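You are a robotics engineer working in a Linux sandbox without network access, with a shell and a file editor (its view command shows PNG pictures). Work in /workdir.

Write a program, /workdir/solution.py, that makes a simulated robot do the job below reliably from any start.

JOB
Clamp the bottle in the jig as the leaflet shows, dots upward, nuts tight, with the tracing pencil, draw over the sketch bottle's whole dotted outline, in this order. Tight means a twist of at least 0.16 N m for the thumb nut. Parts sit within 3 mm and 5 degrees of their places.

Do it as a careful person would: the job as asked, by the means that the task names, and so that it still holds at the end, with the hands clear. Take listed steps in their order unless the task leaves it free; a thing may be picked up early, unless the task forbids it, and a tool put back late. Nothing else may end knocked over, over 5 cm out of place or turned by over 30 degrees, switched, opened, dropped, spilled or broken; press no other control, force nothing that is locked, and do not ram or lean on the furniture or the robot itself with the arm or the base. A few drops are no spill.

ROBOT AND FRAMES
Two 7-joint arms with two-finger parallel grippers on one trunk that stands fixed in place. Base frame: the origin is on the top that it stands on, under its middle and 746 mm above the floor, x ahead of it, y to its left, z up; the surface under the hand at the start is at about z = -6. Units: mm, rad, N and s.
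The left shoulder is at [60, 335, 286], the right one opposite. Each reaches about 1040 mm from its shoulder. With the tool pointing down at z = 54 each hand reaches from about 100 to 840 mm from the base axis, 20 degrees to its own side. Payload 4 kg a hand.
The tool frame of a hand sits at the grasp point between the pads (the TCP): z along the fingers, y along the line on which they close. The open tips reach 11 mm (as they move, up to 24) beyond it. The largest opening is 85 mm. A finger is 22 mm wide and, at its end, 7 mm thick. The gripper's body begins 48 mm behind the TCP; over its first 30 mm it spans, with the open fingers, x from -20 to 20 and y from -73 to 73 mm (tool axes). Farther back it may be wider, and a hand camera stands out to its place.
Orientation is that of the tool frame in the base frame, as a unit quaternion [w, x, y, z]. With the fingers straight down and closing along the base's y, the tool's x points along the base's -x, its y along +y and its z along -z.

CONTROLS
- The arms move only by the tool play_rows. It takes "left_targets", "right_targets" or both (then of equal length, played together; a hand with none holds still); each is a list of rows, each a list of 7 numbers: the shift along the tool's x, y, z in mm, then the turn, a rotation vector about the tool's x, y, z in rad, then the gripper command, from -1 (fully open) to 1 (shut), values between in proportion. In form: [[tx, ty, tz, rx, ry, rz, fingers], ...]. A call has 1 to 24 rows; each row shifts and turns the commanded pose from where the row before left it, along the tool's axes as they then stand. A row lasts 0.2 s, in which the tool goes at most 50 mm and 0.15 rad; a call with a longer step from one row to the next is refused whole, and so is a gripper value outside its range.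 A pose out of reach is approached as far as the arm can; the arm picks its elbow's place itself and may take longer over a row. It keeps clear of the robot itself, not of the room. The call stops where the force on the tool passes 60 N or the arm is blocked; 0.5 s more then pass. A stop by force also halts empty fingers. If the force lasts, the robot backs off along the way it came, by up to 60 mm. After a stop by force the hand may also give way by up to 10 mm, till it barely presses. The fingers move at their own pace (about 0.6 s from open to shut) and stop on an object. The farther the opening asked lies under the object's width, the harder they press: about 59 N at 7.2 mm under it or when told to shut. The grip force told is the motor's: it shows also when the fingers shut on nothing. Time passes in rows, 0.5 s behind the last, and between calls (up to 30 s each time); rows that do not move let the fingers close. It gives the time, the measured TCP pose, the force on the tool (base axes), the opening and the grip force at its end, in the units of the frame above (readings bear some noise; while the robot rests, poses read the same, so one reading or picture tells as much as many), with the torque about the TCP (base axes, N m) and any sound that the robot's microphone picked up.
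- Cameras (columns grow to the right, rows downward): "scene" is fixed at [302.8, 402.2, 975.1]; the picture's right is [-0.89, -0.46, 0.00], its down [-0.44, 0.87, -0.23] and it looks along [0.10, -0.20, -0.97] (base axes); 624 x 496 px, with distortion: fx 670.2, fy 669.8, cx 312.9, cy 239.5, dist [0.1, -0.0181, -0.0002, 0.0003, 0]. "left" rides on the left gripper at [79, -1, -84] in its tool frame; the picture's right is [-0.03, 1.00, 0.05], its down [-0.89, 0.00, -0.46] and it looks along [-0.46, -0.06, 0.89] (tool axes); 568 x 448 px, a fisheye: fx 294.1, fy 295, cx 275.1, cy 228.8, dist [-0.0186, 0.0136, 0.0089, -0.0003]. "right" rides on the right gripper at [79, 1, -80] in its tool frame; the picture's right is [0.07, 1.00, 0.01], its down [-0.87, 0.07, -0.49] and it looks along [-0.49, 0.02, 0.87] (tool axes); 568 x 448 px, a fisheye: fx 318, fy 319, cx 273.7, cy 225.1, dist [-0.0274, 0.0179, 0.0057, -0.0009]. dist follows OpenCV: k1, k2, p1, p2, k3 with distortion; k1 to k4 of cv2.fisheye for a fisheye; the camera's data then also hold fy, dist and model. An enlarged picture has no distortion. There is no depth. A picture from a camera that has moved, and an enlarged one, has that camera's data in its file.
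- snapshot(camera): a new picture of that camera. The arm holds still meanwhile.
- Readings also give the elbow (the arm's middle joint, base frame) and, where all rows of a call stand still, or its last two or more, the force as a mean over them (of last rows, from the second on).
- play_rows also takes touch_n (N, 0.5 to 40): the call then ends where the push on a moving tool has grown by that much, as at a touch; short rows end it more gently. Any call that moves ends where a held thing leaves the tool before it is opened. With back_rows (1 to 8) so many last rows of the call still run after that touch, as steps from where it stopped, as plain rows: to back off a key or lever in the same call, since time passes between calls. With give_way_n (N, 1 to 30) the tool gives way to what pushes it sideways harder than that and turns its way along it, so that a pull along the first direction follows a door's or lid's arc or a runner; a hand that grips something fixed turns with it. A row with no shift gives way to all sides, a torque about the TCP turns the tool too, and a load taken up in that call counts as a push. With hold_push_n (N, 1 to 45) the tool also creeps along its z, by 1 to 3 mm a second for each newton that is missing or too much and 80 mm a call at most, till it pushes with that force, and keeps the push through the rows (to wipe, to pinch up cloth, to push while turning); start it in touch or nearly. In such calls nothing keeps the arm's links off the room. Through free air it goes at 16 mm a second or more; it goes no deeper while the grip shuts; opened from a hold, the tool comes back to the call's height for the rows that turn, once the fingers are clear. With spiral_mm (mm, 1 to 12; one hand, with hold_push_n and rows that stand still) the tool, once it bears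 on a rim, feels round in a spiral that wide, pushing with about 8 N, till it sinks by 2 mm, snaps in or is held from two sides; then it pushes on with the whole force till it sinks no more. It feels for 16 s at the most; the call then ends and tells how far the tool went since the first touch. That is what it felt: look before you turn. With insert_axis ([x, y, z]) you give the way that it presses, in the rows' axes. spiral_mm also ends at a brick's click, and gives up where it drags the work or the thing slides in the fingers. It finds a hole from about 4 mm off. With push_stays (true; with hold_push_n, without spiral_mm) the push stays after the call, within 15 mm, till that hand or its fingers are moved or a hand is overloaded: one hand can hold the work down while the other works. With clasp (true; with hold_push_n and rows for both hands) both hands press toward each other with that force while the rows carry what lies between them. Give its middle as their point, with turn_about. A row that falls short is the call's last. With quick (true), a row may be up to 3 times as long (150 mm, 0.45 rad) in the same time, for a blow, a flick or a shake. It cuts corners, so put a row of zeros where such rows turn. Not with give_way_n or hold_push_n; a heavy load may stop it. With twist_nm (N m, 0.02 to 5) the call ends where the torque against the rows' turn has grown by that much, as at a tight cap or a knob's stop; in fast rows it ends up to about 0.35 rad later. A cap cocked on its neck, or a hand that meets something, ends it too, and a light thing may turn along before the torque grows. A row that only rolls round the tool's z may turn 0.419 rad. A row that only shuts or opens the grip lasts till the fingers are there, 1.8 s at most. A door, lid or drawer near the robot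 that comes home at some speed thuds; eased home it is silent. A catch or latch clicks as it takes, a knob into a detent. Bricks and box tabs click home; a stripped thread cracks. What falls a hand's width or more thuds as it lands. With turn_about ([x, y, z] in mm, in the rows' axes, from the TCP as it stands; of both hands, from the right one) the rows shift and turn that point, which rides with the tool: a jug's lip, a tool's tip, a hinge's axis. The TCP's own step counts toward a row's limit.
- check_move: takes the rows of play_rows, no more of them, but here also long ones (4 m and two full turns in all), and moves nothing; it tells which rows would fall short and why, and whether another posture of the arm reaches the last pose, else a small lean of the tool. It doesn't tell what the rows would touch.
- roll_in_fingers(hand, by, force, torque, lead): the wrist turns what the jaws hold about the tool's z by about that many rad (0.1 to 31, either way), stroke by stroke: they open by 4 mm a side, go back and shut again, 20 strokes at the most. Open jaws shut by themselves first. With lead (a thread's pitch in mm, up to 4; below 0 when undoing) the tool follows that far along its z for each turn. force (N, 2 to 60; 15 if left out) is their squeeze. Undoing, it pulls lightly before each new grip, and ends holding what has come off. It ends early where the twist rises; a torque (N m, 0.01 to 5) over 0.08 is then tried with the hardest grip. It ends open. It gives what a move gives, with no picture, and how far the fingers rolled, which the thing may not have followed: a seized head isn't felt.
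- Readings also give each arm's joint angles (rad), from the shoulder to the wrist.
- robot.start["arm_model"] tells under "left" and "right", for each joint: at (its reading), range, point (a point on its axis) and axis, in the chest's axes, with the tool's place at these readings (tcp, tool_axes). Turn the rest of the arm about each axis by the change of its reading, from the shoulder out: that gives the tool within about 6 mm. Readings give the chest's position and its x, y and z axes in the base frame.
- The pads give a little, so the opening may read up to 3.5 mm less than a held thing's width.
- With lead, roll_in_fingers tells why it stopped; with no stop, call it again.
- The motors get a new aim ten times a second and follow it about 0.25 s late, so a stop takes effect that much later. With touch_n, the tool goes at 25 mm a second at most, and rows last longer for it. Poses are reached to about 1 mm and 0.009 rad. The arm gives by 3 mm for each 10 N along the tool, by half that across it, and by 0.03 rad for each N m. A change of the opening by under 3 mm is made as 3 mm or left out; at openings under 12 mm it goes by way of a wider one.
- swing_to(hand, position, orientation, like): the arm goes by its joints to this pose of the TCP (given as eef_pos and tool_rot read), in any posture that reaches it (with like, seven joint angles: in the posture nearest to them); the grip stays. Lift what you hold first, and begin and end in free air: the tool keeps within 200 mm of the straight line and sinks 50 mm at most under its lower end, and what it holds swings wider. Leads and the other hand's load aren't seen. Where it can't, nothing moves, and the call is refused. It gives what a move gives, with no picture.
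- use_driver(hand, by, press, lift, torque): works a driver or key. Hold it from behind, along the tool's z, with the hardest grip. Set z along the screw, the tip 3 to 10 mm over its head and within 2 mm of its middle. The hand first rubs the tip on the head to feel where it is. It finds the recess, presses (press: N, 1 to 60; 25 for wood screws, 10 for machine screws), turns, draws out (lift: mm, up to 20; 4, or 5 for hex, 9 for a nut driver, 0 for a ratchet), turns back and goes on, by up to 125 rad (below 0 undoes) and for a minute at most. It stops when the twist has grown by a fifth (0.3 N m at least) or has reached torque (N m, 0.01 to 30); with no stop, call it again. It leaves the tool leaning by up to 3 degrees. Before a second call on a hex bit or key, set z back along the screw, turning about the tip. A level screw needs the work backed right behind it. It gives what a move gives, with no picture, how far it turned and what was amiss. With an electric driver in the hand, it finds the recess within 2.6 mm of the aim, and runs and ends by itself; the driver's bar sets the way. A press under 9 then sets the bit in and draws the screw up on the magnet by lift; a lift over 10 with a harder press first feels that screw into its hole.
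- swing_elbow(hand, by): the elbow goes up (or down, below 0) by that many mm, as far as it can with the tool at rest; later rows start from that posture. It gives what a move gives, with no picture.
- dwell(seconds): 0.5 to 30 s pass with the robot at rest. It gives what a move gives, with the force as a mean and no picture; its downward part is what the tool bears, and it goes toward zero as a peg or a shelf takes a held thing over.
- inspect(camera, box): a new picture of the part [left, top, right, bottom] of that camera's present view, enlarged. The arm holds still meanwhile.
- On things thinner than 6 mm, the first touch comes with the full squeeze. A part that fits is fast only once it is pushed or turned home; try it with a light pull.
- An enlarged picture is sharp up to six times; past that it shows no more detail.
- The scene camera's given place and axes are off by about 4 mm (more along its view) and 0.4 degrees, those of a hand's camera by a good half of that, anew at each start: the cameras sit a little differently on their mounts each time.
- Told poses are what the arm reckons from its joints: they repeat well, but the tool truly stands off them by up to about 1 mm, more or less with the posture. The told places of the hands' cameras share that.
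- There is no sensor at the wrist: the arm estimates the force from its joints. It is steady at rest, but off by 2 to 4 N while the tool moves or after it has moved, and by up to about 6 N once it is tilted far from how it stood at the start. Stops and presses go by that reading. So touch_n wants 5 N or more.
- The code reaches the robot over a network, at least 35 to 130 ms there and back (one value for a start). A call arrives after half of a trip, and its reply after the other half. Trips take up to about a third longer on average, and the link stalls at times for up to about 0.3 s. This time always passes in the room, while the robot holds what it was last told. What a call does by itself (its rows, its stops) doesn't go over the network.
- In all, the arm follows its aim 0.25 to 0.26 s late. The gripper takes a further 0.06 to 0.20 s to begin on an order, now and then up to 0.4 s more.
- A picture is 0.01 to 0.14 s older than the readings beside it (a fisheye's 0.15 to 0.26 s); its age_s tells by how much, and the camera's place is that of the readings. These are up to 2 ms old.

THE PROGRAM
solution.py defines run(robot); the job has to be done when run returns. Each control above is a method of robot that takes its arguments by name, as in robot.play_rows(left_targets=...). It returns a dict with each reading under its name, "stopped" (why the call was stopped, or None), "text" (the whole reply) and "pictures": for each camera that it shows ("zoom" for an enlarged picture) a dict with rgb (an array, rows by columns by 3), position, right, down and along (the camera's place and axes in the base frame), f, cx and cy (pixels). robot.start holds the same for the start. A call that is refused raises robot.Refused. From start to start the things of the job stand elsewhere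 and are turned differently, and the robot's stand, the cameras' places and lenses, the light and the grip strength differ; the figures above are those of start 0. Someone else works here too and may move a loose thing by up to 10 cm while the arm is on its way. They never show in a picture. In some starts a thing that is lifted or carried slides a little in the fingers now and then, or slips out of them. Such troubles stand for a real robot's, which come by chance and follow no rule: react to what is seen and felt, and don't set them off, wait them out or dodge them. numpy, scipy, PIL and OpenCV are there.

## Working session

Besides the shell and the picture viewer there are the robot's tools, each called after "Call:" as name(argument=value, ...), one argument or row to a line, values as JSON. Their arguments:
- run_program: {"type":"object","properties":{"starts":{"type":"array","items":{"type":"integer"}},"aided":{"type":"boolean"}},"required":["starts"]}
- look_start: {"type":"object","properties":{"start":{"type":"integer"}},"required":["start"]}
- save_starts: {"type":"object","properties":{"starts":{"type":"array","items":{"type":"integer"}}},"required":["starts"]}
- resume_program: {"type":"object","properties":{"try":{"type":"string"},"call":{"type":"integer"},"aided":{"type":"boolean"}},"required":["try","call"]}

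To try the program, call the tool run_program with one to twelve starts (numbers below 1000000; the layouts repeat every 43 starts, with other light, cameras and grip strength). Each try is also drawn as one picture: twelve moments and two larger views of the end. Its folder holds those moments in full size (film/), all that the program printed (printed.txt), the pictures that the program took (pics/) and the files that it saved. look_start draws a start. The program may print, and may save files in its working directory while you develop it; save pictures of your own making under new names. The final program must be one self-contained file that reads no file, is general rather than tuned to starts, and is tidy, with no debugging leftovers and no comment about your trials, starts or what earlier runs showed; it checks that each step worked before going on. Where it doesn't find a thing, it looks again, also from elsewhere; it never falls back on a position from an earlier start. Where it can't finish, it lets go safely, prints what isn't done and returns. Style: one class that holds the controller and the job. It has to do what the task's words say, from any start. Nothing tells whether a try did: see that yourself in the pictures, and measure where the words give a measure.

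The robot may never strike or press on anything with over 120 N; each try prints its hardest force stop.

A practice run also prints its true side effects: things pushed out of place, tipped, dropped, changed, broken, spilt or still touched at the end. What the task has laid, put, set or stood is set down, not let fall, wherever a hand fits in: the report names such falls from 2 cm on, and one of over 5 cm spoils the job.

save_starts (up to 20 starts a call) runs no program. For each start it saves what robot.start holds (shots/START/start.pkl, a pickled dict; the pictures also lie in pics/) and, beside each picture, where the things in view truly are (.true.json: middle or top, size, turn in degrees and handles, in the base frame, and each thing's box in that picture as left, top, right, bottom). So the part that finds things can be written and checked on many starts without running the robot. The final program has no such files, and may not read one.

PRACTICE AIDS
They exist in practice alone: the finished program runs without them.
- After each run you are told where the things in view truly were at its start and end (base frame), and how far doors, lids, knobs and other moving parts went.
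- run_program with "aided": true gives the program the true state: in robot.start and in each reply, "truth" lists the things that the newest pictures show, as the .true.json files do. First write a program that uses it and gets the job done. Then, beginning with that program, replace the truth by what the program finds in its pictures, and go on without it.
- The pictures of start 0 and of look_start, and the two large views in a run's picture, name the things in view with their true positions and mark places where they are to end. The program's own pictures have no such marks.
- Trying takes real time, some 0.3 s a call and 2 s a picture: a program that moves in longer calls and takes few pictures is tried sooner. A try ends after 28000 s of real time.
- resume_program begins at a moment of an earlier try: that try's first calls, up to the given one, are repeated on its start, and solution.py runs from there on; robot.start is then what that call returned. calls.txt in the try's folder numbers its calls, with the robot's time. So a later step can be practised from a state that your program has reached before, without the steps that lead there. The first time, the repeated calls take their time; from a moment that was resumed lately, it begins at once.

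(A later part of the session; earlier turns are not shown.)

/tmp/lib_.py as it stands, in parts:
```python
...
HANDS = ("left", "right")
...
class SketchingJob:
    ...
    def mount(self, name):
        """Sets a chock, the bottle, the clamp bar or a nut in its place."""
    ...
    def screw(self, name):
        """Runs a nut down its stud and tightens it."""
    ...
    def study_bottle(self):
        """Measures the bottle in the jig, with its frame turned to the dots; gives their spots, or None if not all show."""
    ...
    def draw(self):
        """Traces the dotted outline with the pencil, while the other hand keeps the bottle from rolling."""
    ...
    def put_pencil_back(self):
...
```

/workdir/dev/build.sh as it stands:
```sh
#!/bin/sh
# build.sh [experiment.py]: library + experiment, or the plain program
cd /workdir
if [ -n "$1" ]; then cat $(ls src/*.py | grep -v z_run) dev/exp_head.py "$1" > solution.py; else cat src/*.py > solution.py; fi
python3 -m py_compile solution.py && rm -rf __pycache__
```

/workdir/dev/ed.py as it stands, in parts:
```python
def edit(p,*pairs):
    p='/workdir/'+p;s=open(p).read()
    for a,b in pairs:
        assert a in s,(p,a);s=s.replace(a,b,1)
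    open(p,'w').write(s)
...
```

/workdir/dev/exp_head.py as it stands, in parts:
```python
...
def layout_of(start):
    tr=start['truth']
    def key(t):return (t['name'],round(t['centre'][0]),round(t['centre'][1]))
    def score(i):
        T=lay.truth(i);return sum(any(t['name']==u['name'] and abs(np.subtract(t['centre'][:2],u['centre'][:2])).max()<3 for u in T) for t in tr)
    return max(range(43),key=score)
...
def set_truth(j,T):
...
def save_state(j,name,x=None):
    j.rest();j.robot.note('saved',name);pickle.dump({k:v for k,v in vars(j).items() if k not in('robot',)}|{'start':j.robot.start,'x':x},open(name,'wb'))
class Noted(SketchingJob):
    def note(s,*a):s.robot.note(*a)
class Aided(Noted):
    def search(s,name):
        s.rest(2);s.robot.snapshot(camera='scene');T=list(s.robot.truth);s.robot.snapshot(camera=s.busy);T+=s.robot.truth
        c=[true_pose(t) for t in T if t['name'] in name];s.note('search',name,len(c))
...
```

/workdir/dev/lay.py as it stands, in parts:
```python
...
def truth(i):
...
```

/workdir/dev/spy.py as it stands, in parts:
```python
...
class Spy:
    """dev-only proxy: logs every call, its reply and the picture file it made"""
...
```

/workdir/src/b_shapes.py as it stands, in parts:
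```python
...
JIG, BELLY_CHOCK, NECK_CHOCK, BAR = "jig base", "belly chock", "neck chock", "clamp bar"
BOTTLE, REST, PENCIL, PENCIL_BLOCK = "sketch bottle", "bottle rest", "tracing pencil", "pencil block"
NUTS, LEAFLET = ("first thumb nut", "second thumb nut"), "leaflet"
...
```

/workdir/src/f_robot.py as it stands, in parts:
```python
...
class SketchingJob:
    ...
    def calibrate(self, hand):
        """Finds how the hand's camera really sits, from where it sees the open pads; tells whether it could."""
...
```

```bash
cd /workdir && cat src/j_draw.py src/d1_dots.py; cat dev/top.py dev/lay.py
```

```text
    # ------------------------------------------------------------ the bottle's dots

    def dots_view(self, hand):
        corners = on_bottle(np.array(list(itertools.product((-3, 64), (-28, 0, 28)))))
        view = self.enlarge(hand, carried(self.poses[BOTTLE], corners), 5)
        if view is None:
            raise Trouble("the bottle is out of sight")
        self.note("skin", view["file"])
        return view

    def look_down_on(self, point, distance=215.0):
        """Brings the camera of an empty hand over a point; gives that hand."""
        kit, options = self.kit_spheres(), []
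        for hand, yaw, lean in itertools.product(set(HANDS) - set(self.held), np.arange(12) * np.pi / 6, (0, -0.3)):
            tool = pointing_down(0, 0, 0, yaw) @ turn(-lean * Y)
            tool = shift(*(point + distance * Z - carried(tool, self.mounts[hand][:3, 3] - 15 * X))) @ tool
            effort = 4 * (hand != self.busy) + 2 * gap(tool, self.aims[hand])[1] + 10 * abs(lean)
            options.append((self.margin(hand, tool, 70, kit) - effort, hand, tool))
        _, self.busy, tool = max(options, key=lambda option: option[:2])
        self.travel(self.busy, tool)
        return self.busy

    def study_bottle(self):
        """Measures the bottle in the jig, with its frame turned to the dots; gives their spots, or None if not all show."""
        for _ in range(3):
            self.poses[BOTTLE] = self.poses[JIG] @ shift(z=BOTTLE_IN_JIG)
            hand = self.look_down_on(carried(self.poses[BOTTLE], (25, 0, BELLY_RADIUS)))
            if self.watch(hand, JIG) and self.sight(hand, BOTTLE):
                break
        else:
            raise Trouble("the bottle isn't seen in the jig")
        skin = unrolled(self.dots_view(hand), self.poses[BOTTLE])
        self.keep_skin(skin)
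        spots = blue_dots(skin)
        dots = closed_loop(spots) if 5 < len(spots) < 120 else spots[:0]
        around = dots[:, 1].mean() if len(dots) > 5 else 2 * BELLY_RADIUS
        self.poses[BOTTLE] = self.poses[BOTTLE] @ turn(-around / BELLY_RADIUS * X)
        self.note("bottle", len(dots), self.bottle_offsets()[0].round(1), np.degrees(self.bottle_offsets()[1]).round(1))
        whole = len(dots) > 30 and norm(dots - np.roll(dots, 1, 0)).max() < 10
        return dots - [0, around] if whole else None

    def bottle_offsets(self):
        """How far the bottle lies short of the end stop, and how far its dots are turned from the top."""
        pose = inverse(self.poses[JIG]) @ self.poses[BOTTLE]
        return STOP_X - BOTTLE_BODY[-1][0] - pose[0, 3], rotation_vector(pose)[0]

    def align_bottle(self, short=1.2, askew=0.04):
        """Turns the dots up and slides the bottle to the end stop, unless it lies that well; gives the dots' spots."""
        for _ in range(14):
            dots = self.study_bottle()
            offset, roll = self.bottle_offsets()
            if dots is not None and offset < short and abs(roll) < askew:
                return dots
            short, askew = min(short + 0.3, 2.5), min(askew + 0.01, 0.075)
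            self.turn_bottle(offset + 1.2, -roll)
        raise Trouble("the bottle doesn't lie with its dots upward")

    def turn_bottle(self, slide, roll):
        around, first, options = self.kit_spheres(without=[JIG, *self.fitted]), level(self.poses[BOTTLE]), []
        for hand, (cost, grip), most in itertools.product(HANDS, SHAPES[BOTTLE]["grips"], (0.8, 0.4, 0.2)):
            last = first @ shift(x=slide) @ turn(np.clip(roll, -most, most) * X)
            if abs(grip[0, 3] - 12) < 5 and abs((last @ grip)[2, 1]) < 0.42:
                margin = min(self.approach_margin(hand, pose @ grip, 66, around, 60) for pose in (first, last))
                cost += 3 * (hand != self.busy) + 50 * max(0, abs(roll) - most) + 1000 * (margin < 0)
                options.append((margin - cost, hand, first @ grip, last @ grip))
        merit, hand, start, goal = max(options, key=lambda option: option[0])
        if merit < -500:
            raise Trouble("the bottle is out of reach")
        self.set_fingers(hand, 66)
        self.travel(hand, shift(z=60) @ start)
        if self.feel(hand, start) > 3:
            raise Trouble("something is in the way of the bottle")
        self.settle(hand, start)
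        self.set_fingers(hand, SHAPES[BOTTLE]["width"] - 3)
        self.move(hand, goal, 2, 0.04, pressing=True, touch_n=15)
        self.set_fingers(hand, 66)
        self.rise(hand, 60, 10)

    # ------------------------------------------------------------ drawing

    def tip(self, hand):
        """Where the pencil's tip is, in the bottle's frame."""
        return (inverse(self.poses[BOTTLE]) @ self.tool(hand) @ self.held[hand][1])[:3, 3]

    def tip_to(self, hand, point):
        """The tool pose that brings the pencil's tip to a point in the bottle's frame."""
        now = (self.aims[hand] @ self.held[hand][1])[:3, 3]
        return shift(*(carried(self.poses[BOTTLE], point) - now)) @ self.aims[hand]

    def tip_ray(self, hand):
        """Points in the tool frame, on the camera's line of sight to the pencil's tip."""
        self.check_hold(hand)
        pencil = self.tool(hand) @ self.held[hand][1]
        view = self.enlarge(hand, pencil[:3, 3], 11)
        pixel = lead_tip(view, pencil)
        self.note("tip", view["file"], pixel)
        if pixel is None:
            raise Trouble("the pencil's tip isn't seen")
        return self.mounts[hand][:3, 3] + np.outer(np.arange(140, 210, 0.1), sight_lines(view, pixel) @ view["tool"][:3, :3])

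    def touch_down(self, hand, spot, height):
        """Lowers the pencil onto a spot, from a height that covers all doubt; gives the force read in the air."""
        outward = outward_at(spot)
        self.move(hand, self.tip_to(hand, on_bottle(spot) + (height + 3) * outward), 10)
        self.move(hand, self.tip_to(hand, on_bottle(spot) + height * outward))
        up, forces = self.poses[BOTTLE][:3, :3] @ outward, [self.force(hand)]
        for _ in range(int(5 * height + 8)):
            self.move(hand, shift(*-0.4 * up) @ self.aims[hand], pressing=True)
            forces.append(self.force(hand))
            idle = np.median(forces[-10:-2] or forces[:1], axis=0)
            if min((forces[-2:] - idle) @ up) > 1.6:
                self.note("touch", np.round(forces @ up, 1), skin_height(self.tip(hand)).round(1))
                return idle
        raise Trouble("the pencil doesn't touch the bottle")

    def register(self, hand, dots):
        """With the tip on the bottle, finds from pictures where the dots and the tip are; gives how far off they were."""
        self.rest()
        before, pose = self.tip(hand), follow_dots(self.dots_view(hand), self.poses[BOTTLE], dots)
        if pose is None:
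            raise Trouble("the dots aren't where they were")
        self.poses[BOTTLE], ray = pose, self.tip_ray(hand)
        inside = skin_height(carried(inverse(pose) @ self.tool(hand), ray)) < 0
        if not inside.any():
            raise Trouble("the pencil isn't on the bottle")
        self.held[hand][1][:3, 3] = ray[inside.argmax()]
        self.note("register", self.tip(hand) - before, self.held[hand][1][:3, 3], np.multiply(self.bottle_offsets(), [1, 57.3]))
        return norm((self.tip(hand) - before)[:2])

    def trace(self, hand, path, idle):
        """Draws along a path of close spots, beginning in touch; gives the spots that the tip was pressed along.

        The arm is springy and the tip drags behind its aim, so each step pulls the tip toward a spot a little ahead.
        """
        bottle = self.poses[BOTTLE]
        axis = (inverse(bottle) @ self.aims[hand] @ self.held[hand][1])[:3, 2]
        give = SIDE_GIVE * np.eye(3) + (END_GIVE - SIDE_GIVE) * np.outer(axis, axis)
        at, push, drag, felt, drawn = 0, 0.7 * PENCIL_PUSH, 0.6 * PENCIL_PUSH, [PENCIL_PUSH], [np.zeros((0, 2))]
        for _ in range(len(path) // 3):
            tip = self.tip(hand)
            at += norm(path[at:at + 30] - spot_under(tip)).argmin()
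            if at >= len(path) - 9:
                self.note("trace", np.round(felt, 1))
                return np.vstack(drawn)
            outward = outward_at(path[at + 8])
            goal = on_bottle(path[at + 8]) + skin_height(tip) * outward
            onward = unit(goal - tip)
            stopped = self.move(hand, self.tip_to(hand, goal + give @ (drag * onward - push * outward)), 1.2, pressing=True)
            felt.append((self.force(hand) - idle) @ bottle[:3, :3] @ outward)
            if stopped or felt[-1] > 15 or norm(self.tip(hand) - on_bottle(path[at + 8])) > 6:
                break
            if min(felt[-2:]) > 1:
                drawn.append(np.linspace(spot_under(tip), spot_under(self.tip(hand)), 10))
            push = np.clip(push + 0.35 * np.clip(PENCIL_PUSH - felt[-1], -3, 3), 0, 9)
            drag = np.clip(drag + 0.4 * (goal - self.tip(hand)) @ onward / SIDE_GIVE, 0, 8)
        self.note("trace", np.round(felt, 1))
        raise Trouble("the pencil doesn't follow the outline")

    def trace_outline(self, hand, dots):
        """Goes round the outline and back, half by half, till all of it has been drawn over."""
        loop = evenly(dots, 0.25)
        loop = np.roll(loop, -(loop[:, 0] + np.abs(loop[:, 1])).argmin(), 0)
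        tip, half = self.held[hand][1][:3, 3], len(loop) // 2
        self.move(hand, self.tip_to(hand, on_bottle(dots.mean(0))) @ shift(*28 * unit(self.mounts[hand][:3, 3] - tip)), 10)
        self.rest()
        ray = self.tip_ray(hand)
        slip = ray[norm((ray - tip) / [1, 1, 3]).argmin()] - tip
        tip += slip
        idle = self.touch_down(hand, loop[0], 5 + norm(slip))
        self.register(hand, dots)
        blank = np.ones(len(loop), bool)
        for count, (sense, first) in enumerate(itertools.product((1, -1, 1, -1), (0, half)), 1):
            if norm(spot_under(self.tip(hand)) - loop).min() > 0.8:
                self.rise(hand, 5)
                self.touch_down(hand, loop[first], 2.5)
            path = loop[(first + sense * np.arange(-16, half + 17)) % len(loop)]
            drawn = self.trace(hand, path, idle)
            self.note("miss", np.percentile(cdist(drawn, loop).min(1), [50, 90, 100]))
            if self.register(hand, dots) < 1.8:
                blank &= cdist(loop, drawn).min(1, initial=np.inf) > 1.2
            self.note("blank", blank.sum())
            if count >= 4 and not blank.any():
                return
        raise Trouble("a part of the outline isn't drawn over")

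    def plan_pencil(self):
        """The best way to take the pencil from its block so that it can draw."""
        best = dict(merit=-np.inf)
        for hand in HANDS:
            plan = self.plan(PENCIL, self.poses[PENCIL], *self.seats(PENCIL), [hand])
            if plan["merit"] > best["merit"]:
                plan["merit"] += self.plan_drawing(hand, plan["grip"])["merit"] - 30
                best = max(best, plan, key=lambda option: option["merit"])
        return best

    def draw(self):
        """Traces the dotted outline with the pencil, while the other hand keeps the bottle from rolling."""
        dots = self.align_bottle()
        hand, _ = self.fetch(PENCIL, self.plan_pencil)
        plan = self.plan_drawing(hand, inverse(self.held[hand][1]))
        if "hand" not in plan:
            raise Trouble("there is no room to draw")
        self.note("draw", hand, plan["merit"], plan["poses"][0][:3, 2], plan["holds"][0][:3, 2], plan["holds"][0][:3, 3])
        self.make_way(other(hand), swept(self.arms[hand], [self.poses[JIG] @ pose for pose in plan["poses"]]))
        self.travel(hand, self.poses[JIG] @ plan["poses"][-1])
        if not self.watch(hand, JIG):
            raise Trouble("the jig has moved")
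        with self.holding_down(other(hand), plan["holds"]):
            try:
                self.trace_outline(hand, dots)
            finally:
                self.rise(hand, 15, 8)
                self.move(hand, self.poses[JIG] @ plan["poses"][-1], 10)

    def put_pencil_back(self):
        for hand in [hand for hand, (name, _) in self.held.items() if name == PENCIL]:
            grip, around = inverse(self.held[hand][1]), self.kit_spheres(without=[PENCIL_BLOCK])
            for _ in range(4):
                seat = max([flat_pose(0, 0, PENCIL_IN_BLOCK, yaw) @ grip for yaw in np.arange(32) * np.pi / 16], key=lambda pose:
                           self.approach_margin(hand, self.poses[PENCIL_BLOCK] @ pose, 27, around, 45))
                self.travel(hand, within_reach(self.arms[hand], shift(z=65) @ self.poses[PENCIL_BLOCK] @ seat))
                if not self.watch(hand, PENCIL_BLOCK):
                    continue
                self.feel(hand, shift(z=39) @ self.poses[PENCIL_BLOCK] @ seat, 6)
                self.settle(hand, shift(z=39) @ self.poses[PENCIL_BLOCK] @ seat)
                if self.feel(hand, self.poses[PENCIL_BLOCK] @ seat, 6) < 14:
                    self.let_go(hand, 85)
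                    return
                self.rise(hand, 45)
            raise Trouble("the pencil doesn't go into its block")


# ---------------------------------------------------------------- the dotted outline

BELLY_RADIUS, SKIN_STEP = 26.0, 0.15
PENCIL_PUSH, SIDE_GIVE, END_GIVE = 3.4, 0.7, 0.37
SKIN_GRID = np.stack(np.meshgrid(np.arange(-25, 72, SKIN_STEP), np.arange(-32, 32, SKIN_STEP)), -1)


def bottle_radius(x):
    return np.interp(x, *np.transpose(BOTTLE_BODY[:-2]))


def on_bottle(spots):
    """Points in the bottle's frame for spots on its unrolled skin: mm along it, and mm round it from its top."""
    along, angle = spots[..., 0], spots[..., 1] / BELLY_RADIUS
    return np.stack([along, bottle_radius(along) * np.sin(angle), bottle_radius(along) * np.cos(angle)], -1)


def unrolled(view, pose):
    """The bottle's upper side, unrolled over SKIN_GRID: its colours as shares of its own white."""
    image = sample(view["rgb"].astype(np.float32), project(view, carried(pose, on_bottle(SKIN_GRID))))
    image = cv2.GaussianBlur(image, (0, 0), 0.2 / SKIN_STEP) + 10
    return image / (cv2.medianBlur((image - 10).astype(np.uint8), int(3 / SKIN_STEP) * 2 + 1) + 10.0)


def blue_dots(skin):
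    """The spots of the blue dots on an unrolled skin."""
    blue = cv2.GaussianBlur((skin[..., 2] - skin[..., 0]) * (skin[..., 0] < 0.8), (0, 0), 0.4 / SKIN_STEP)
    peaks = (blue == ndimage.maximum_filter(blue, int(2.4 / SKIN_STEP))) & (blue > max(0.06, 0.25 * blue.max()))
    return SKIN_GRID[peaks]


def closed_loop(spots):
    """The largest chain of spots, in the order of the shortest way round it."""
    apart = norm(spots[:, None] - spots)
    labels = connected_components(apart < 7)[1]
    order, rest = [], list(np.flatnonzero(labels == np.bincount(labels).argmax()))
    while rest:
        order.append(rest.pop(apart[order[-1], rest].argmin() if order else 0))
    for _, (i, k) in itertools.product(range(5), itertools.combinations(range(len(order)), 2)):
        a, b, c, d = order[i - 1], order[i], order[k - 1], order[k]
        if apart[a, c] + apart[b, d] < apart[a, b] + apart[c, d] - 1e-6:
            order[i:k] = order[i:k][::-1]
    return spots[order]


def lead_tip(view, pencil):
    """The pixel of the farthest dark point along a pencil before the white bottle, near its expected tip; or None."""
    behind, tip = project(view, carried(pencil, [5 * Z, 0 * Z]))
    per_mm = view["f"] / gap(view["pose"], pencil)[0]
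    image = cv2.GaussianBlur(view["rgb"].astype(np.float32), (0, 0), 0.12 * per_mm) + 5
    share = image / cv2.morphologyEx(image, cv2.MORPH_CLOSE, np.ones((int(5 * per_mm),) * 2))
    dark = (share.max(-1) < 0.6) & (share[..., 2] < 1.6 * share[..., 0])
    pixels = np.argwhere(ndimage.binary_opening(dark, iterations=int(0.3 * per_mm)))[:, ::-1]
    pixels = pixels[norm(pixels - tip) < 8 * per_mm]
    ahead = pixels @ unit(tip - behind)
    return pixels[ahead > ahead.max() - 0.5 * per_mm].mean(0) if len(pixels) else None


def evenly(loop, spacing):
    """Spots at about that spacing round a closed loop."""
    loop = np.vstack([loop, loop[:1]])
    lengths = np.append(0, np.cumsum(norm(np.diff(loop, axis=0))))
    at = np.linspace(0, lengths[-1], int(lengths[-1] / spacing) + 1, endpoint=False)
    return np.column_stack([np.interp(at, lengths, part) for part in loop.T])


def follow_dots(view, pose, dots):
    """The bottle's pose, close to the given one, that puts its known dots where a view shows them; or None."""
    per_mm = view["f"] / gap(view["pose"], pose)[0]

    def places(spots, twist=np.zeros(6)):
        return project(view, carried(nudged(pose, pose, twist), on_bottle(spots))) / per_mm

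    seen = places(blue_dots(unrolled(view, pose)))
    shifts = seen[:, None] - places(dots)
    pairs = np.argwhere(norm(shifts) < 12)
    agree = cdist(*[shifts[tuple(pairs.T)]] * 2) < 0.9
    if agree.sum(1).max(initial=0) < 12:
        return None
    which, known = pairs[agree[agree.sum(1).argmax()]].T
    slack = np.array([3, 3, 3, 0.05, 0.02, 0.02])
    fit = least_squares(lambda t: np.append((places(dots[known], t * slack) - seen[which]) / 0.2, t), np.zeros(6))
    return nudged(pose, pose, fit.x * slack)


def outward_at(spot):
    return unit(on_bottle(spot) * [0, 1, 1])


def skin_height(points):
    """How far points in the bottle's frame lie above its skin."""
    return norm(points[..., 1:]) - bottle_radius(points[..., 0])


def spot_under(point):
    return np.array([point[0], BELLY_RADIUS * np.arctan2(point[1], point[2])])
from kin import *
# top.py seed layouts : top view of failures
def draw(i,seed):
    msg=one((i,seed))[0];print(msg)
    j=Blind.__new__(Blind);vars(j).update(pickle.load(open(f'/tmp/fail{i}_{seed}.pkl','rb')));j.robot=Kin(i)
    im=np.full((400,560,3),255,np.uint8);P=lambda p:(int(280-p[1]*.35),int(290-p[0]*.35))
    for s in j.kit_spheres():cv2.circle(im,P(s),int(s[3]*.35),(120,120,120))
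    h,g=j.last;arm=j.arms[h]
    for S,c in((j.other_arm(h),(255,0,0)),(swept(arm,[j.aims[h]]),(0,170,0)),(swept(arm,[g]),(0,0,255))):
        for s in S[::2]:cv2.circle(im,P(s),int(s[3]*.35),c)
    for _,p in j.waiting_places(other(h)):cv2.circle(im,P(p[:3,3]),2,(255,0,255),-1)
    print('  goal: trunk %.0f kit %.0f arm %.0f'%tuple(clearance(arm,g,j.opening(h),S) for S in(j.trunk,j.kit_spheres()[len(j.trunk):],j.other_arm(h))),'alone',bool(j.route(h,g,True)))
    cv2.putText(im,f'{i} {j.step}',(5,15),0,.5,(0,0,0));return im
from multiprocessing import Pool
with Pool(2) as p:mont(p.starmap(draw,[(int(i),int(sys.argv[1])) for i in sys.argv[2:]]),3,480)
import pickle,json,glob,numpy as np,cv2
def truth(i):
    T={}
    for f in [f for k in range(4) for f in glob.glob(f'/workdir/shots/{i%43+43*k}/pics/*.true.json')]:
        for t in json.load(open(f))['things']:
            T[(t['name'],tuple(t['centre']))]=t
    for d in glob.glob('/workdir/runs/01[123]_start*'):
        if int(d.split('start')[1])%43==i%43:
            for l in open(d+'/spy.jsonl'):
                for t in json.loads(l).get('r',{}).get('truth') or []:
                    same=[u for u in T.values() if u['name']==t['name']]
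                    if not same or t['name']=='thumb nut' and len(same)==1 and same[0]['centre']!=t['centre']:T[(t['name'],tuple(t['centre']))]=t
    return list(T.values())
if __name__=='__main__':
    col={'jig base':(90,90,90),'belly chock':(100,180,230),'neck chock':(30,50,100),'clamp bar':(0,0,255),'thumb nut':(0,180,200),'sketch bottle':(255,0,0),'bottle rest':(150,150,200),'pencil block':(200,200,0),'sketching leaflet':(0,150,0)}
    S=0.2;W=380;H=220
    M=np.full((H*9,W*5,3),255,np.uint8)
    names=set()
    for i in range(43):
        im=M[H*(i//5):H*(i//5+1),W*(i%5):W*(i%5+1)]
        P=lambda x,y:(int(W/2-y*S),int(H-45-x*S))
        cv2.rectangle(im,(0,0),(W-1,H-1),(0,0,0));cv2.putText(im,str(i),(3,15),0,.5,(0,0,0))
        for b in [(60,330),(60,-330),(0,0)]:cv2.circle(im,P(*b),9,(0,0,0),-1)
        for t in truth(i):
            names.add((t['name'],tuple(t['size']) if t['name'] in col and 'leaf' not in t['name'] else 0,t['tilt'] if t['name'] in col else 0))
            a=np.radians(t['yaw']);sx,sy=t['size'][:2]
            if t['name']=='sketch bottle': sy=165
            if 'pencil'==t['name'][-6:] or 'art brush'==t['name']: continue
            R=np.array([[np.cos(a),-np.sin(a)],[np.sin(a),np.cos(a)]])
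            pts=[P(*(R@np.array([u*sx/2,v*sy/2])+t['centre'][:2])) for u,v in[(1,1),(1,-1),(-1,-1),(-1,1)]]
            cv2.polylines(im,[np.array(pts)],True,col.get(t['name'],(200,0,200)),1)
            if t['name']=='jig base': cv2.line(im,pts[0],pts[1],(0,0,0),3)
    cv2.imwrite('/tmp/lay.png',M)
    for n in sorted(names,key=str):print(n)
```

```bash
cd /workdir && cat dev/spy.py dev/notes.sh dev/ed.py dev/vz.py && python3 - <<'E'
import sys;sys.path.insert(0,'dev')
from ed import *
edit('dev/exp_head.py',("    def note(s,*a):s.robot.note(*a)\nclass Aided(Noted):","    def note(s,*a):s.robot.note(*a)\n    def keep_skin(s,skin):\n        s.nskin=getattr(s,'nskin',0)+1;cv2.imwrite(f'skin{s.nskin}.png',(skin[...,::-1]*200).clip(0,255).astype(np.uint8))\nclass Aided(Noted):"))
E
cat > dev/x_job.py <<'E'
def run(robot):
    robot=Spy(robot);j=Aided(robot);N=robot.note
    set_truth(j,lay.truth(layout_of(robot.start)))
    for h in HANDS:j.calibrate(h)
    for n in(BELLY_CHOCK,NECK_CHOCK,BOTTLE,BAR,*NUTS):j.mount(n)
    save_state(j,'nuts.pkl')
    for n in NUTS:j.screw(n)
    save_state(j,'tight.pkl')
    j.draw()
    j.put_pencil_back()
    j.study_bottle()
E
dev/build.sh dev/x_job.py
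```

```text
import json,time,os,glob,numpy as np
class Spy:
    """dev-only proxy: logs every call, its reply and the picture file it made"""
    def __init__(s,robot):
        s._r=robot;s.start=robot.start;s.Refused=robot.Refused;s._f=open('spy.jsonl','w');s._n=0;s._t=time.time();s.truth=robot.start.get('truth')
        s._log('start',{},robot.start)
    def _log(s,name,kw,r):
        d={k:v for k,v in r.items() if k not in('pictures',)}
        if 'left_eef_pos' in d:d.pop('text',None)
        if r.get('truth'):s.truth=r['truth']
        if r.get('pictures'):
            fs=sorted(glob.glob('pics/*.png'),key=lambda f:int(f[5:].split('_')[0]))
            if fs:
                d['file']=fs[-1]
                for p in r['pictures'].values():p['file']=fs[-1]
        s._f.write(json.dumps({'n':s._n,'real':round(time.time()-s._t,1),'call':name,'kw':kw,'r':d},default=lambda o:o.tolist() if hasattr(o,'tolist') else str(o))+'\n');s._f.flush()
    def note(s,*a):
        s._f.write(json.dumps({'n':s._n,'note':' '.join(str(x) for x in a)})+'\n');s._f.flush()
    def __getattr__(s,name):
        f=getattr(s._r,name)
        def g(**kw):
            s._n+=1
            try:r=f(**kw)
            except s._r.Refused as e:
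                s._log(name,kw,{'refused':str(e)});raise
            s._log(name,kw,r);return r
        return g
#!/bin/sh
# notes.sh RUN [exclude-regex] [width]
python3 /workdir/dev/show.py $1 -n | sed 's/  */ /g; s/ # / /; s/\[ /[/g' | grep -v "${2:-zzzz}" | cut -c1-${3:-200}
def edit(p,*pairs):
    p='/workdir/'+p;s=open(p).read()
    for a,b in pairs:
        assert a in s,(p,a);s=s.replace(a,b,1)
    open(p,'w').write(s)
def between(p,a,b,new):
    p='/workdir/'+p;s=open(p).read();i=s.index(a);k=s.index(b,i+1) if b else len(s);open(p,'w').write(s[:i]+new+s[k:])
import json,glob,os,sys,numpy as np,cv2
from PIL import Image
def lib(*names):
    g={};t=''.join(open(f).read() for f in sorted(glob.glob('/workdir/src/*.py')) if not names or os.path.basename(f)[0] in names)
    f=f'/tmp/lib_{"".join(names)}.py';open(f,'w').write(t);exec(compile(t,f,'exec'),g)
    return g
def load(f,G):
    if not os.path.exists(f):
        r,n=f.split(':');f=glob.glob(f'/workdir/runs/{r}_*/pics/{int(n):03d}_*.png')[0]
    v=json.load(open(f[:-4]+'.json'));v['rgb']=np.array(Image.open(f).convert('RGB'));v['pose']=G['told_camera_pose'](v);v['screens']=[];v['file']=f
    return v
def overlay(G,v,items,others=(),k=1):
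    im=cv2.resize(v['rgb'],None,fx=k,fy=k,interpolation=cv2.INTER_CUBIC)
    for shape,pose in items:
        eye=v['pose'][:3,3];P,_=G['outline'](shape,G['carried'](np.linalg.inv(pose),eye));P=G['carried'](pose,P)
        P=P[~G['hidden'](P,eye,[(shape['solids'],pose),*v['screens'],*others])]
        for u in G['project'](v,P):
            if abs(u).max()<5000: cv2.circle(im,(int(((u[0]+.5)*k-.5)*16),int(((u[1]+.5)*k-.5)*16)),16,(0,255,0),-1,cv2.LINE_AA,4)
    return im
def mont(ims,cols,w,out='/tmp/m.png'):
    ims=[cv2.resize(i,None,fx=w/max(i.shape[:2]),fy=w/max(i.shape[:2]),interpolation=cv2.INTER_AREA) for i in ims]
    h=max(i.shape[0] for i in ims);M=np.zeros((h*((len(ims)+cols-1)//cols),w*cols,3),np.uint8)
    for k,i in enumerate(ims):M[h*(k//cols):h*(k//cols)+i.shape[0],w*(k%cols):w*(k%cols)+i.shape[1]]=i if i.ndim==3 else i[...,None]
    Image.fromarray(M).save(out)
def spy(run):
    d=run if os.path.isdir(run) else sorted(glob.glob(f'/workdir/runs/{run}*'))[0]
    return [json.loads(l) for l in open(d+'/spy.jsonl')]
def toolpose(run,n,h):
    from scipy.spatial.transform import Rotation
    last=None
    for e in spy(run):
        r=e.get('r',{})
        if h+'_eef_pos' in r:last=r
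        if r.get('file','').startswith(f'pics/{n:03d}_'):break
    q=last[h+'_tool_rot'];T=np.eye(4);T[:3,3]=last[h+'_eef_pos'];T[:3,:3]=Rotation.from_quat(q[1:]+q[:1]).as_matrix();return T,last[h+'_opening']
def survey(d,G,tags=None):
    import pickle
    out=[]
    for tag,v in pickle.load(open(d+'/views.pkl','rb')):
        if tags and tag not in tags:continue
        v['rgb']=np.array(Image.open(d+'/'+v['file']).convert('RGB'));v['tag']=tag
        v['screens']=[(G['hand_solids'](85)[:7],v['tool'])] if 'tool' in v else []
        out.append(v)
    return out
```

Call:
run_program(
  starts=[2,5,7,11,22,24,33,38],
  aided=true,
)

```text
start 2: the program crashed; ended at 71 s after 48 calls; force stops 0; side effects: none; picture: runs/035_start2/film.png
truly, at the start (base frame, mm): jig base middle [181.0, -77.0, 44.0], turned 112.0 degrees; belly chock middle [300.0, 180.0, 9.0], turned -136.0 degrees; neck chock middle [95.0, 203.0, 14.0], turned 164.0 degrees; sketch bottle middle [246.0, -376.0, 33.0], turned -76.0 degrees; clamp bar middle [201.0, -287.0, 6.0], turned 68.0 degrees; thumb nut middle [373.0, -10.0, 1.0], turned -155.0 degrees; thumb nut middle [467.0, 212.0, 1.0], turned -130.0 degrees; tracing pencil middle [385.0, -206.0, 62.0], turned -172.0 degrees; sketching leaflet middle [559.0, -27.0, 119.0], turned -101.0 degrees; pencil block middle [385.0, -206.0, 17.0], turned -62.0 degrees; bottle rest middle [255.0, -374.0, 11.0], turned -166.0 degrees; art brush middle [672.0, -610.0, 122.0], turned 28.0 degrees; art brush middle [684.0, -617.0, 124.0], turned 31.0 degrees; art brush middle [685.0, -635.0, 124.0], turned -17.0 degrees; sketching brush holder middle [664.0, -629.0, 71.0], turned -67.0 degrees
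truly, at the end (base frame, mm): jig base middle [181.0, -77.0, 44.0], turned 112.0 degrees; belly chock middle [264.0, 261.0, 6.0], turned -143.0 degrees; neck chock middle [95.0, 203.0, 14.0], turned 164.0 degrees; sketch bottle middle [246.0, -376.0, 33.0], turned -76.0 degrees; clamp bar middle [201.0, -287.0, 6.0], turned 68.0 degrees; thumb nut middle [373.0, -10.0, 1.0], turned -155.0 degrees; thumb nut middle [467.0, 212.0, 1.0], turned -130.0 degrees; tracing pencil middle [385.0, -206.0, 62.0], turned -172.0 degrees; sketching leaflet middle [559.0, -27.0, 119.0], turned -101.0 degrees
Traceback (most recent call last):
  File "solution.py", line 1768, in run
    for n in(BELLY_CHOCK,NECK_CHOCK,BOTTLE,BAR,*NUTS):j.mount(n)
                                                      ~~~~~~~^^^
  File "solution.py", line 1364, in mount
    self.bring_over(hand, seat, entry + 4, [(seat[0, 3], side * HOLE_OFFSET, z) for side in sides for z in (entry - 16, entry)])
    ~~~~~~~~~~~~~~~^^^^^^^^^^^^^^^^^^^^^^^^^^^^^^^^^^^^^^^^^^^^^^^^^^^^^^^^^^^^^^^^^^^^^^^^^^^^^^^^^^^^^^^^^^^^^^^^^^^^^^^^^^^^^
  File "solution.py", line 1342, in bring_over
    self.travel(hand, max(lookouts, key=lambda pose: self.margin(hand, pose, self.opening(hand), spheres)))
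    ~~~~~~~~~~~^^^^^^^^^^^^^^^^^^^^^^^^^^^^^^^^^^^^^^^^^^^^^^^^^^^^^^^^^^^^^^^^^^^^^^^^^^^^^^^^^^^^^^^^^^^^
  File "solution.py", line 974, in travel
    self.drive(hand, way)
    ~~~~~~~~~~^^^^^^^^^^^
  File "solution.py", line 980, in drive
    self.check_hold(hand)
    ~~~~~~~~~~~~~~~^^^^^^
  File "solution.py", line 1209, in check_hold
    raise Trouble(f"the {name} slipped out of the fingers")
<run_path>.Trouble: the belly chock slipped out of the fingers

start 5: the program crashed; ended at 110 s after 89 calls; force stops 0; side effects: none; picture: runs/035_start5/film.png
truly, at the start (base frame, mm): jig base middle [314.0, -186.0, 48.0], turned 8.0 degrees; belly chock middle [385.0, 115.0, 13.0], turned 172.0 degrees; neck chock middle [289.0, 101.0, 18.0], turned -173.0 degrees; sketch bottle middle [389.0, -445.0, 37.0], turned -71.0 degrees; clamp bar middle [179.0, -359.0, 10.0], turned -38.0 degrees; thumb nut middle [319.0, -59.0, 5.0], turned -13.0 degrees; thumb nut middle [394.0, 20.0, 5.0], turned 176.0 degrees; tracing pencil middle [397.0, -304.0, 66.0], turned 167.0 degrees; sketching leaflet middle [592.0, -53.0, 126.0], turned -98.0 degrees; bottle rest middle [398.0, -441.0, 15.0], turned -161.0 degrees; pencil block middle [397.0, -304.0, 21.0], turned -114.0 degrees; art brush middle [628.0, -778.0, 119.0], turned -24.0 degrees; art brush middle [605.0, -802.0, 121.0], turned -102.0 degrees; art brush middle [629.0, -790.0, 121.0], turned -22.0 degrees; art brush middle [617.0, -802.0, 121.0], turned -70.0 degrees; sketching brush holder middle [609.0, -782.0, 71.0], turned -119.0 degrees
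truly, at the end (base frame, mm): jig base middle [314.0, -186.0, 48.0], turned 8.0 degrees; belly chock middle [308.0, 114.0, 13.0], turned -172.0 degrees; neck chock middle [287.0, 100.0, 18.0], turned -172.0 degrees; sketch bottle middle [389.0, -445.0, 37.0], turned -71.0 degrees; clamp bar middle [179.0, -359.0, 10.0], turned -38.0 degrees; thumb nut middle [319.0, -59.0, 5.0], turned -13.0 degrees; thumb nut middle [394.0, 20.0, 5.0], turned 176.0 degrees; tracing pencil middle [397.0, -304.0, 66.0], turned 167.0 degrees; sketching leaflet middle [592.0, -53.0, 126.0], turned -98.0 degrees; bottle rest middle [398.0, -441.0, 15.0], turned -161.0 degrees; pencil block middle [397.0, -304.0, 21.0], turned -114.0 degrees; art brush middle [628.0, -778.0, 119.0], turned -24.0 degrees; art brush middle [605.0, -802.0, 121.0], turned -102.0 degrees; art brush middle [629.0, -790.0, 121.0], turned -22.0 degrees; art brush middle [617.0, -802.0, 121.0], turned -70.0 degrees; sketching brush holder middle [609.0, -782.0, 71.0], turned -119.0 degrees
Traceback (most recent call last):
  File "solution.py", line 1768, in run
    for n in(BELLY_CHOCK,NECK_CHOCK,BOTTLE,BAR,*NUTS):j.mount(n)
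                                                      ~~~~~~~^^^
  File "solution.py", line 1360, in mount
    hand, seat = self.fetch(name, lambda: self.plan(name, self.poses[name], *self.seats(name)))
                 ~~~~~~~~~~^^^^^^^^^^^^^^^^^^^^^^^^^^^^^^^^^^^^^^^^^^^^^^^^^^^^^^^^^^^^^^^^^^^^
  File "solution.py", line 1289, in fetch
    self.shift_jig(planner)
    ~~~~~~~~~~~~~~^^^^^^^^^
  File "solution.py", line 1323, in shift_jig
    raise Trouble("no room")
<run_path>.Trouble: no room

start 7: the program crashed; ended at 1091 s after 753 calls; force stops 0; side effects: none; picture: runs/035_start7/film.png
truly, at the start (base frame, mm): jig base middle [272.0, -250.0, 46.0], turned -166.0 degrees; belly chock middle [495.0, -454.0, 11.0], turned 120.0 degrees; neck chock middle [84.0, -73.0, 16.0], turned -90.0 degrees; sketch bottle middle [289.0, -584.0, 35.0], turned -98.0 degrees; clamp bar middle [215.0, 2.0, 8.0], turned 56.0 degrees; thumb nut middle [386.0, -67.0, 3.0], turned 2.0 degrees; thumb nut middle [307.0, -45.0, 3.0], turned 122.0 degrees; tracing pencil middle [319.0, -395.0, 64.0], turned 57.0 degrees; sketching leaflet middle [554.0, -109.0, 139.0], turned -83.0 degrees; pencil block middle [319.0, -395.0, 19.0], turned -68.0 degrees; bottle rest middle [299.0, -585.0, 13.0], turned 172.0 degrees; art brush middle [648.0, -817.0, 131.0], turned 25.0 degrees; acrylic tub middle [763.0, -606.0, 31.0], turned -100.0 degrees; art brush middle [659.0, -824.0, 133.0], turned 31.0 degrees; art brush middle [661.0, -844.0, 133.0], turned -20.0 degrees; art brush middle [652.0, -854.0, 133.0], turned -52.0 degrees
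truly, at the end (base frame, mm): jig base middle [272.0, -250.0, 46.0], turned -166.0 degrees; belly chock middle [229.0, -261.0, 31.0], turned 14.0 degrees; neck chock middle [335.0, -234.0, 36.0], turned -166.0 degrees; sketch bottle middle [271.0, -250.0, 56.0], turned -76.0 degrees; clamp bar middle [335.0, -234.0, 68.0], turned -166.0 degrees; thumb nut middle [344.0, -270.0, 87.0], turned 177.0 degrees; thumb nut middle [326.0, -198.0, 87.0], turned -122.0 degrees; tracing pencil middle [319.0, -395.0, 64.0], turned 57.0 degrees; pencil block middle [319.0, -395.0, 19.0], turned -68.0 degrees; bottle rest middle [299.0, -585.0, 13.0], turned 172.0 degrees; sketching leaflet middle [554.0, -109.0, 139.0], turned -83.0 degrees
Traceback (most recent call last):
  File "solution.py", line 1772, in run
    j.draw()
    ~~~~~~^^
  File "solution.py", line 1688, in draw
    hand, _ = self.fetch(PENCIL, self.plan_pencil)
              ~~~~~~~~~~^^^^^^^^^^^^^^^^^^^^^^^^^^
  File "solution.py", line 1290, in fetch
    raise Trouble(f"the {name} couldn't be picked up")
<run_path>.Trouble: the tracing pencil couldn't be picked up

start 11: the program crashed; ended at 38 s after 31 calls; force stops 0; side effects: none; picture: runs/035_start11/film.png
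truly, at the start (base frame, mm): jig base middle [298.0, -322.0, 47.0], turned -177.0 degrees; belly chock middle [367.0, -96.0, 12.0], turned -124.0 degrees; neck chock middle [230.0, -102.0, 17.0], turned -45.0 degrees; sketch bottle middle [484.0, -491.0, 36.0], turned -10.0 degrees; clamp bar middle [616.0, -551.0, 9.0], turned -44.0 degrees; thumb nut middle [394.0, -173.0, 4.0], turned -39.0 degrees; thumb nut middle [210.0, 13.0, 4.0], turned 112.0 degrees; tracing pencil middle [531.0, -248.0, 65.0], turned -109.0 degrees; sketching leaflet middle [547.0, -54.0, 133.0], turned -42.0 degrees; bottle rest middle [485.0, -482.0, 14.0], turned -100.0 degrees; pencil block middle [531.0, -248.0, 20.0], turned -69.0 degrees
truly, at the end (base frame, mm): jig base middle [298.0, -322.0, 47.0], turned -177.0 degrees; belly chock middle [254.0, -324.0, 32.0], turned -177.0 degrees; neck chock middle [230.0, -102.0, 17.0], turned -45.0 degrees; sketch bottle middle [484.0, -491.0, 36.0], turned -10.0 degrees; clamp bar middle [616.0, -551.0, 9.0], turned -44.0 degrees; thumb nut middle [394.0, -173.0, 4.0], turned -39.0 degrees; thumb nut middle [210.0, 13.0, 4.0], turned 112.0 degrees; tracing pencil middle [531.0, -248.0, 65.0], turned -109.0 degrees; bottle rest middle [485.0, -482.0, 14.0], turned -100.0 degrees; pencil block middle [531.0, -248.0, 20.0], turned -69.0 degrees; sketching leaflet middle [547.0, -54.0, 133.0], turned -42.0 degrees
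Traceback (most recent call last):
  File "solution.py", line 1768, in run
    for n in(BELLY_CHOCK,NECK_CHOCK,BOTTLE,BAR,*NUTS):j.mount(n)
                                                      ~~~~~~~^^^
  File "solution.py", line 1364, in mount
    self.bring_over(hand, seat, entry + 4, [(seat[0, 3], side * HOLE_OFFSET, z) for side in sides for z in (entry - 16, entry)])
    ~~~~~~~~~~~~~~~^^^^^^^^^^^^^^^^^^^^^^^^^^^^^^^^^^^^^^^^^^^^^^^^^^^^^^^^^^^^^^^^^^^^^^^^^^^^^^^^^^^^^^^^^^^^^^^^^^^^^^^^^^^^^
  File "solution.py", line 1351, in bring_over
    self.fit_in_hand(hand)
    ~~~~~~~~~~~~~~~~^^^^^^
  File "solution.py", line 1213, in fit_in_hand
    self.check_hold(hand)
    ~~~~~~~~~~~~~~~^^^^^^
  File "solution.py", line 1209, in check_hold
    raise Trouble(f"the {name} slipped out of the fingers")
<run_path>.Trouble: the belly chock slipped out of the fingers

start 22: the program crashed; ended at 980 s after 686 calls; force stops 0; side effects: none; picture: runs/035_start22/film.png
truly, at the start (base frame, mm): jig base middle [316.0, -346.0, 44.0], turned 82.0 degrees; belly chock middle [368.0, -116.0, 9.0], turned 99.0 degrees; neck chock middle [363.0, -508.0, 14.0], turned 132.0 degrees; sketch bottle middle [555.0, -528.0, 33.0], turned -55.0 degrees; clamp bar middle [301.0, -58.0, 6.0], turned 166.0 degrees; thumb nut middle [147.0, -176.0, 1.0], turned 4.0 degrees; thumb nut middle [216.0, -142.0, 1.0], turned 131.0 degrees; tracing pencil middle [510.0, -404.0, 62.0], turned 93.0 degrees; sketching leaflet middle [534.0, -38.0, 134.0], turned -45.0 degrees; pencil block middle [510.0, -404.0, 17.0], turned -50.0 degrees; bottle rest middle [563.0, -523.0, 11.0], turned -145.0 degrees
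truly, at the end (base frame, mm): jig base middle [316.0, -345.0, 44.0], turned 81.0 degrees; belly chock middle [322.0, -301.0, 29.0], turned 81.0 degrees; neck chock middle [306.0, -409.0, 34.0], turned 81.0 degrees; sketch bottle middle [316.0, -344.0, 54.0], turned 171.0 degrees; clamp bar middle [306.0, -410.0, 66.0], turned 81.0 degrees; thumb nut middle [269.0, -404.0, 85.0], turned 175.0 degrees; thumb nut middle [342.0, -415.0, 85.0], turned 50.0 degrees; tracing pencil middle [510.0, -404.0, 62.0], turned 93.0 degrees; pencil block middle [510.0, -404.0, 17.0], turned -50.0 degrees; bottle rest middle [563.0, -522.0, 11.0], turned -145.0 degrees; sketching leaflet middle [534.0, -38.0, 134.0], turned -45.0 degrees
Traceback (most recent call last):
  File "solution.py", line 1772, in run
    j.draw()
    ~~~~~~^^
  File "solution.py", line 1688, in draw
    hand, _ = self.fetch(PENCIL, self.plan_pencil)
              ~~~~~~~~~~^^^^^^^^^^^^^^^^^^^^^^^^^^
  File "solution.py", line 1290, in fetch
    raise Trouble(f"the {name} couldn't be picked up")
<run_path>.Trouble: the tracing pencil couldn't be picked up

start 24: the program crashed; ended at 933 s after 613 calls; force stops 0; side effects: none; picture: runs/035_start24/film.png
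truly, at the start (base frame, mm): jig base middle [332.0, -187.0, 44.0], turned -69.0 degrees; belly chock middle [205.0, -10.0, 9.0], turned -122.0 degrees; neck chock middle [344.0, -428.0, 14.0], turned 124.0 degrees; sketch bottle middle [570.0, -402.0, 32.0], turned -52.0 degrees; clamp bar middle [154.0, -41.0, 6.0], turned -142.0 degrees; thumb nut middle [296.0, 73.0, 1.0], turned 163.0 degrees; thumb nut middle [93.0, -232.0, 1.0], turned 160.0 degrees; tracing pencil middle [479.0, -298.0, 62.0], turned 95.0 degrees; sketching leaflet middle [586.0, -51.0, 119.0], turned -49.0 degrees; bottle rest middle [578.0, -396.0, 11.0], turned -142.0 degrees; pencil block middle [479.0, -298.0, 17.0], turned -66.0 degrees
truly, at the end (base frame, mm): jig base middle [334.0, -189.0, 44.0], turned -69.0 degrees; belly chock middle [350.0, -230.0, 29.0], turned -69.0 degrees; neck chock middle [311.0, -128.0, 34.0], turned -70.0 degrees; sketch bottle middle [334.0, -190.0, 53.0], turned 21.0 degrees; clamp bar middle [311.0, -128.0, 66.0], turned -69.0 degrees; thumb nut middle [346.0, -115.0, 85.0], turned -103.0 degrees; thumb nut middle [276.0, -141.0, 85.0], turned 139.0 degrees; tracing pencil middle [479.0, -298.0, 62.0], turned 95.0 degrees; pencil block middle [479.0, -298.0, 17.0], turned -66.0 degrees; bottle rest middle [578.0, -396.0, 11.0], turned -142.0 degrees; sketching leaflet middle [586.0, -51.0, 119.0], turned -49.0 degrees
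Traceback (most recent call last):
  File "solution.py", line 1772, in run
    j.draw()
    ~~~~~~^^
  File "solution.py", line 1688, in draw
    hand, _ = self.fetch(PENCIL, self.plan_pencil)
              ~~~~~~~~~~^^^^^^^^^^^^^^^^^^^^^^^^^^
  File "solution.py", line 1290, in fetch
    raise Trouble(f"the {name} couldn't be picked up")
<run_path>.Trouble: the tracing pencil couldn't be picked up

start 33: the program crashed; ended at 1083 s after 712 calls; force stops 0; side effects: none; picture: runs/035_start33/film.png
truly, at the start (base frame, mm): jig base middle [370.0, -267.0, 45.0], turned -43.0 degrees; belly chock middle [381.0, -85.0, 10.0], turned 113.0 degrees; neck chock middle [163.0, -57.0, 15.0], turned -63.0 degrees; sketch bottle middle [502.0, -519.0, 34.0], turned -70.0 degrees; clamp bar middle [506.0, -182.0, 7.0], turned -78.0 degrees; thumb nut middle [235.0, -391.0, 2.0], turned 164.0 degrees; thumb nut middle [433.0, -110.0, 2.0], turned 145.0 degrees; tracing pencil middle [581.0, -307.0, 63.0], turned -104.0 degrees; sketching leaflet middle [572.0, 16.0, 132.0], turned -41.0 degrees; bottle rest middle [511.0, -516.0, 12.0], turned -160.0 degrees; pencil block middle [581.0, -307.0, 18.0], turned -38.0 degrees
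truly, at the end (base frame, mm): jig base middle [377.0, -275.0, 45.0], turned -44.0 degrees; belly chock middle [409.0, -305.0, 30.0], turned -44.0 degrees; neck chock middle [330.0, -230.0, 35.0], turned -44.0 degrees; sketch bottle middle [378.0, -275.0, 55.0], turned 46.0 degrees; clamp bar middle [330.0, -229.0, 67.0], turned -44.0 degrees; thumb nut middle [356.0, -203.0, 86.0], turned -65.0 degrees; thumb nut middle [305.0, -256.0, 86.0], turned -64.0 degrees; tracing pencil middle [581.0, -307.0, 63.0], turned -104.0 degrees; pencil block middle [581.0, -307.0, 18.0], turned -38.0 degrees; bottle rest middle [511.0, -516.0, 12.0], turned -160.0 degrees; sketching leaflet middle [572.0, 16.0, 132.0], turned -41.0 degrees; acrylic tub middle [970.0, -196.0, 34.0], turned -104.0 degrees
Traceback (most recent call last):
  File "solution.py", line 1772, in run
    j.draw()
    ~~~~~~^^
  File "solution.py", line 1688, in draw
    hand, _ = self.fetch(PENCIL, self.plan_pencil)
              ~~~~~~~~~~^^^^^^^^^^^^^^^^^^^^^^^^^^
  File "solution.py", line 1290, in fetch
    raise Trouble(f"the {name} couldn't be picked up")
<run_path>.Trouble: the tracing pencil couldn't be picked up

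start 38: the program crashed; ended at 86 s after 63 calls; force stops 0; side effects: none; picture: runs/035_start38/film.png
truly, at the start (base frame, mm): jig base middle [444.0, -239.0, 46.0], turned 50.0 degrees; belly chock middle [280.0, -185.0, 11.0], turned -51.0 degrees; neck chock middle [220.0, -329.0, 16.0], turned -82.0 degrees; sketch bottle middle [516.0, -527.0, 35.0], turned -54.0 degrees; clamp bar middle [486.0, -405.0, 8.0], turned -89.0 degrees; thumb nut middle [106.0, -145.0, 3.0], turned 159.0 degrees; thumb nut middle [157.0, -91.0, 3.0], turned 15.0 degrees; tracing pencil middle [564.0, -337.0, 64.0], turned -87.0 degrees; sketching leaflet middle [576.0, -26.0, 128.0], turned -37.0 degrees; bottle rest middle [524.0, -522.0, 13.0], turned -144.0 degrees; pencil block middle [564.0, -337.0, 19.0], turned -41.0 degrees
truly, at the end (base frame, mm): jig base middle [444.0, -239.0, 46.0], turned 50.0 degrees; belly chock middle [473.0, -205.0, 31.0], turned -130.0 degrees; neck chock middle [220.0, -329.0, 16.0], turned -82.0 degrees; sketch bottle middle [516.0, -527.0, 35.0], turned -54.0 degrees; clamp bar middle [486.0, -405.0, 8.0], turned -89.0 degrees; thumb nut middle [106.0, -145.0, 3.0], turned 159.0 degrees; thumb nut middle [157.0, -91.0, 3.0], turned 15.0 degrees; tracing pencil middle [564.0, -337.0, 64.0], turned -87.0 degrees; pencil block middle [564.0, -337.0, 19.0], turned -41.0 degrees; bottle rest middle [524.0, -522.0, 13.0], turned -144.0 degrees
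Traceback (most recent call last):
  File "solution.py", line 1768, in run
    for n in(BELLY_CHOCK,NECK_CHOCK,BOTTLE,BAR,*NUTS):j.mount(n)
                                                      ~~~~~~~^^^
  File "solution.py", line 1360, in mount
    hand, seat = self.fetch(name, lambda: self.plan(name, self.poses[name], *self.seats(name)))
                 ~~~~~~~~~~^^^^^^^^^^^^^^^^^^^^^^^^^^^^^^^^^^^^^^^^^^^^^^^^^^^^^^^^^^^^^^^^^^^^
  File "solution.py", line 1287, in fetch
    self.take(name, plan)
    ~~~~~~~~~^^^^^^^^^^^^
  File "solution.py", line 1265, in take
    raise Trouble(f"something is in the way of the {name}")
<run_path>.Trouble: something is in the way of the neck chock
```

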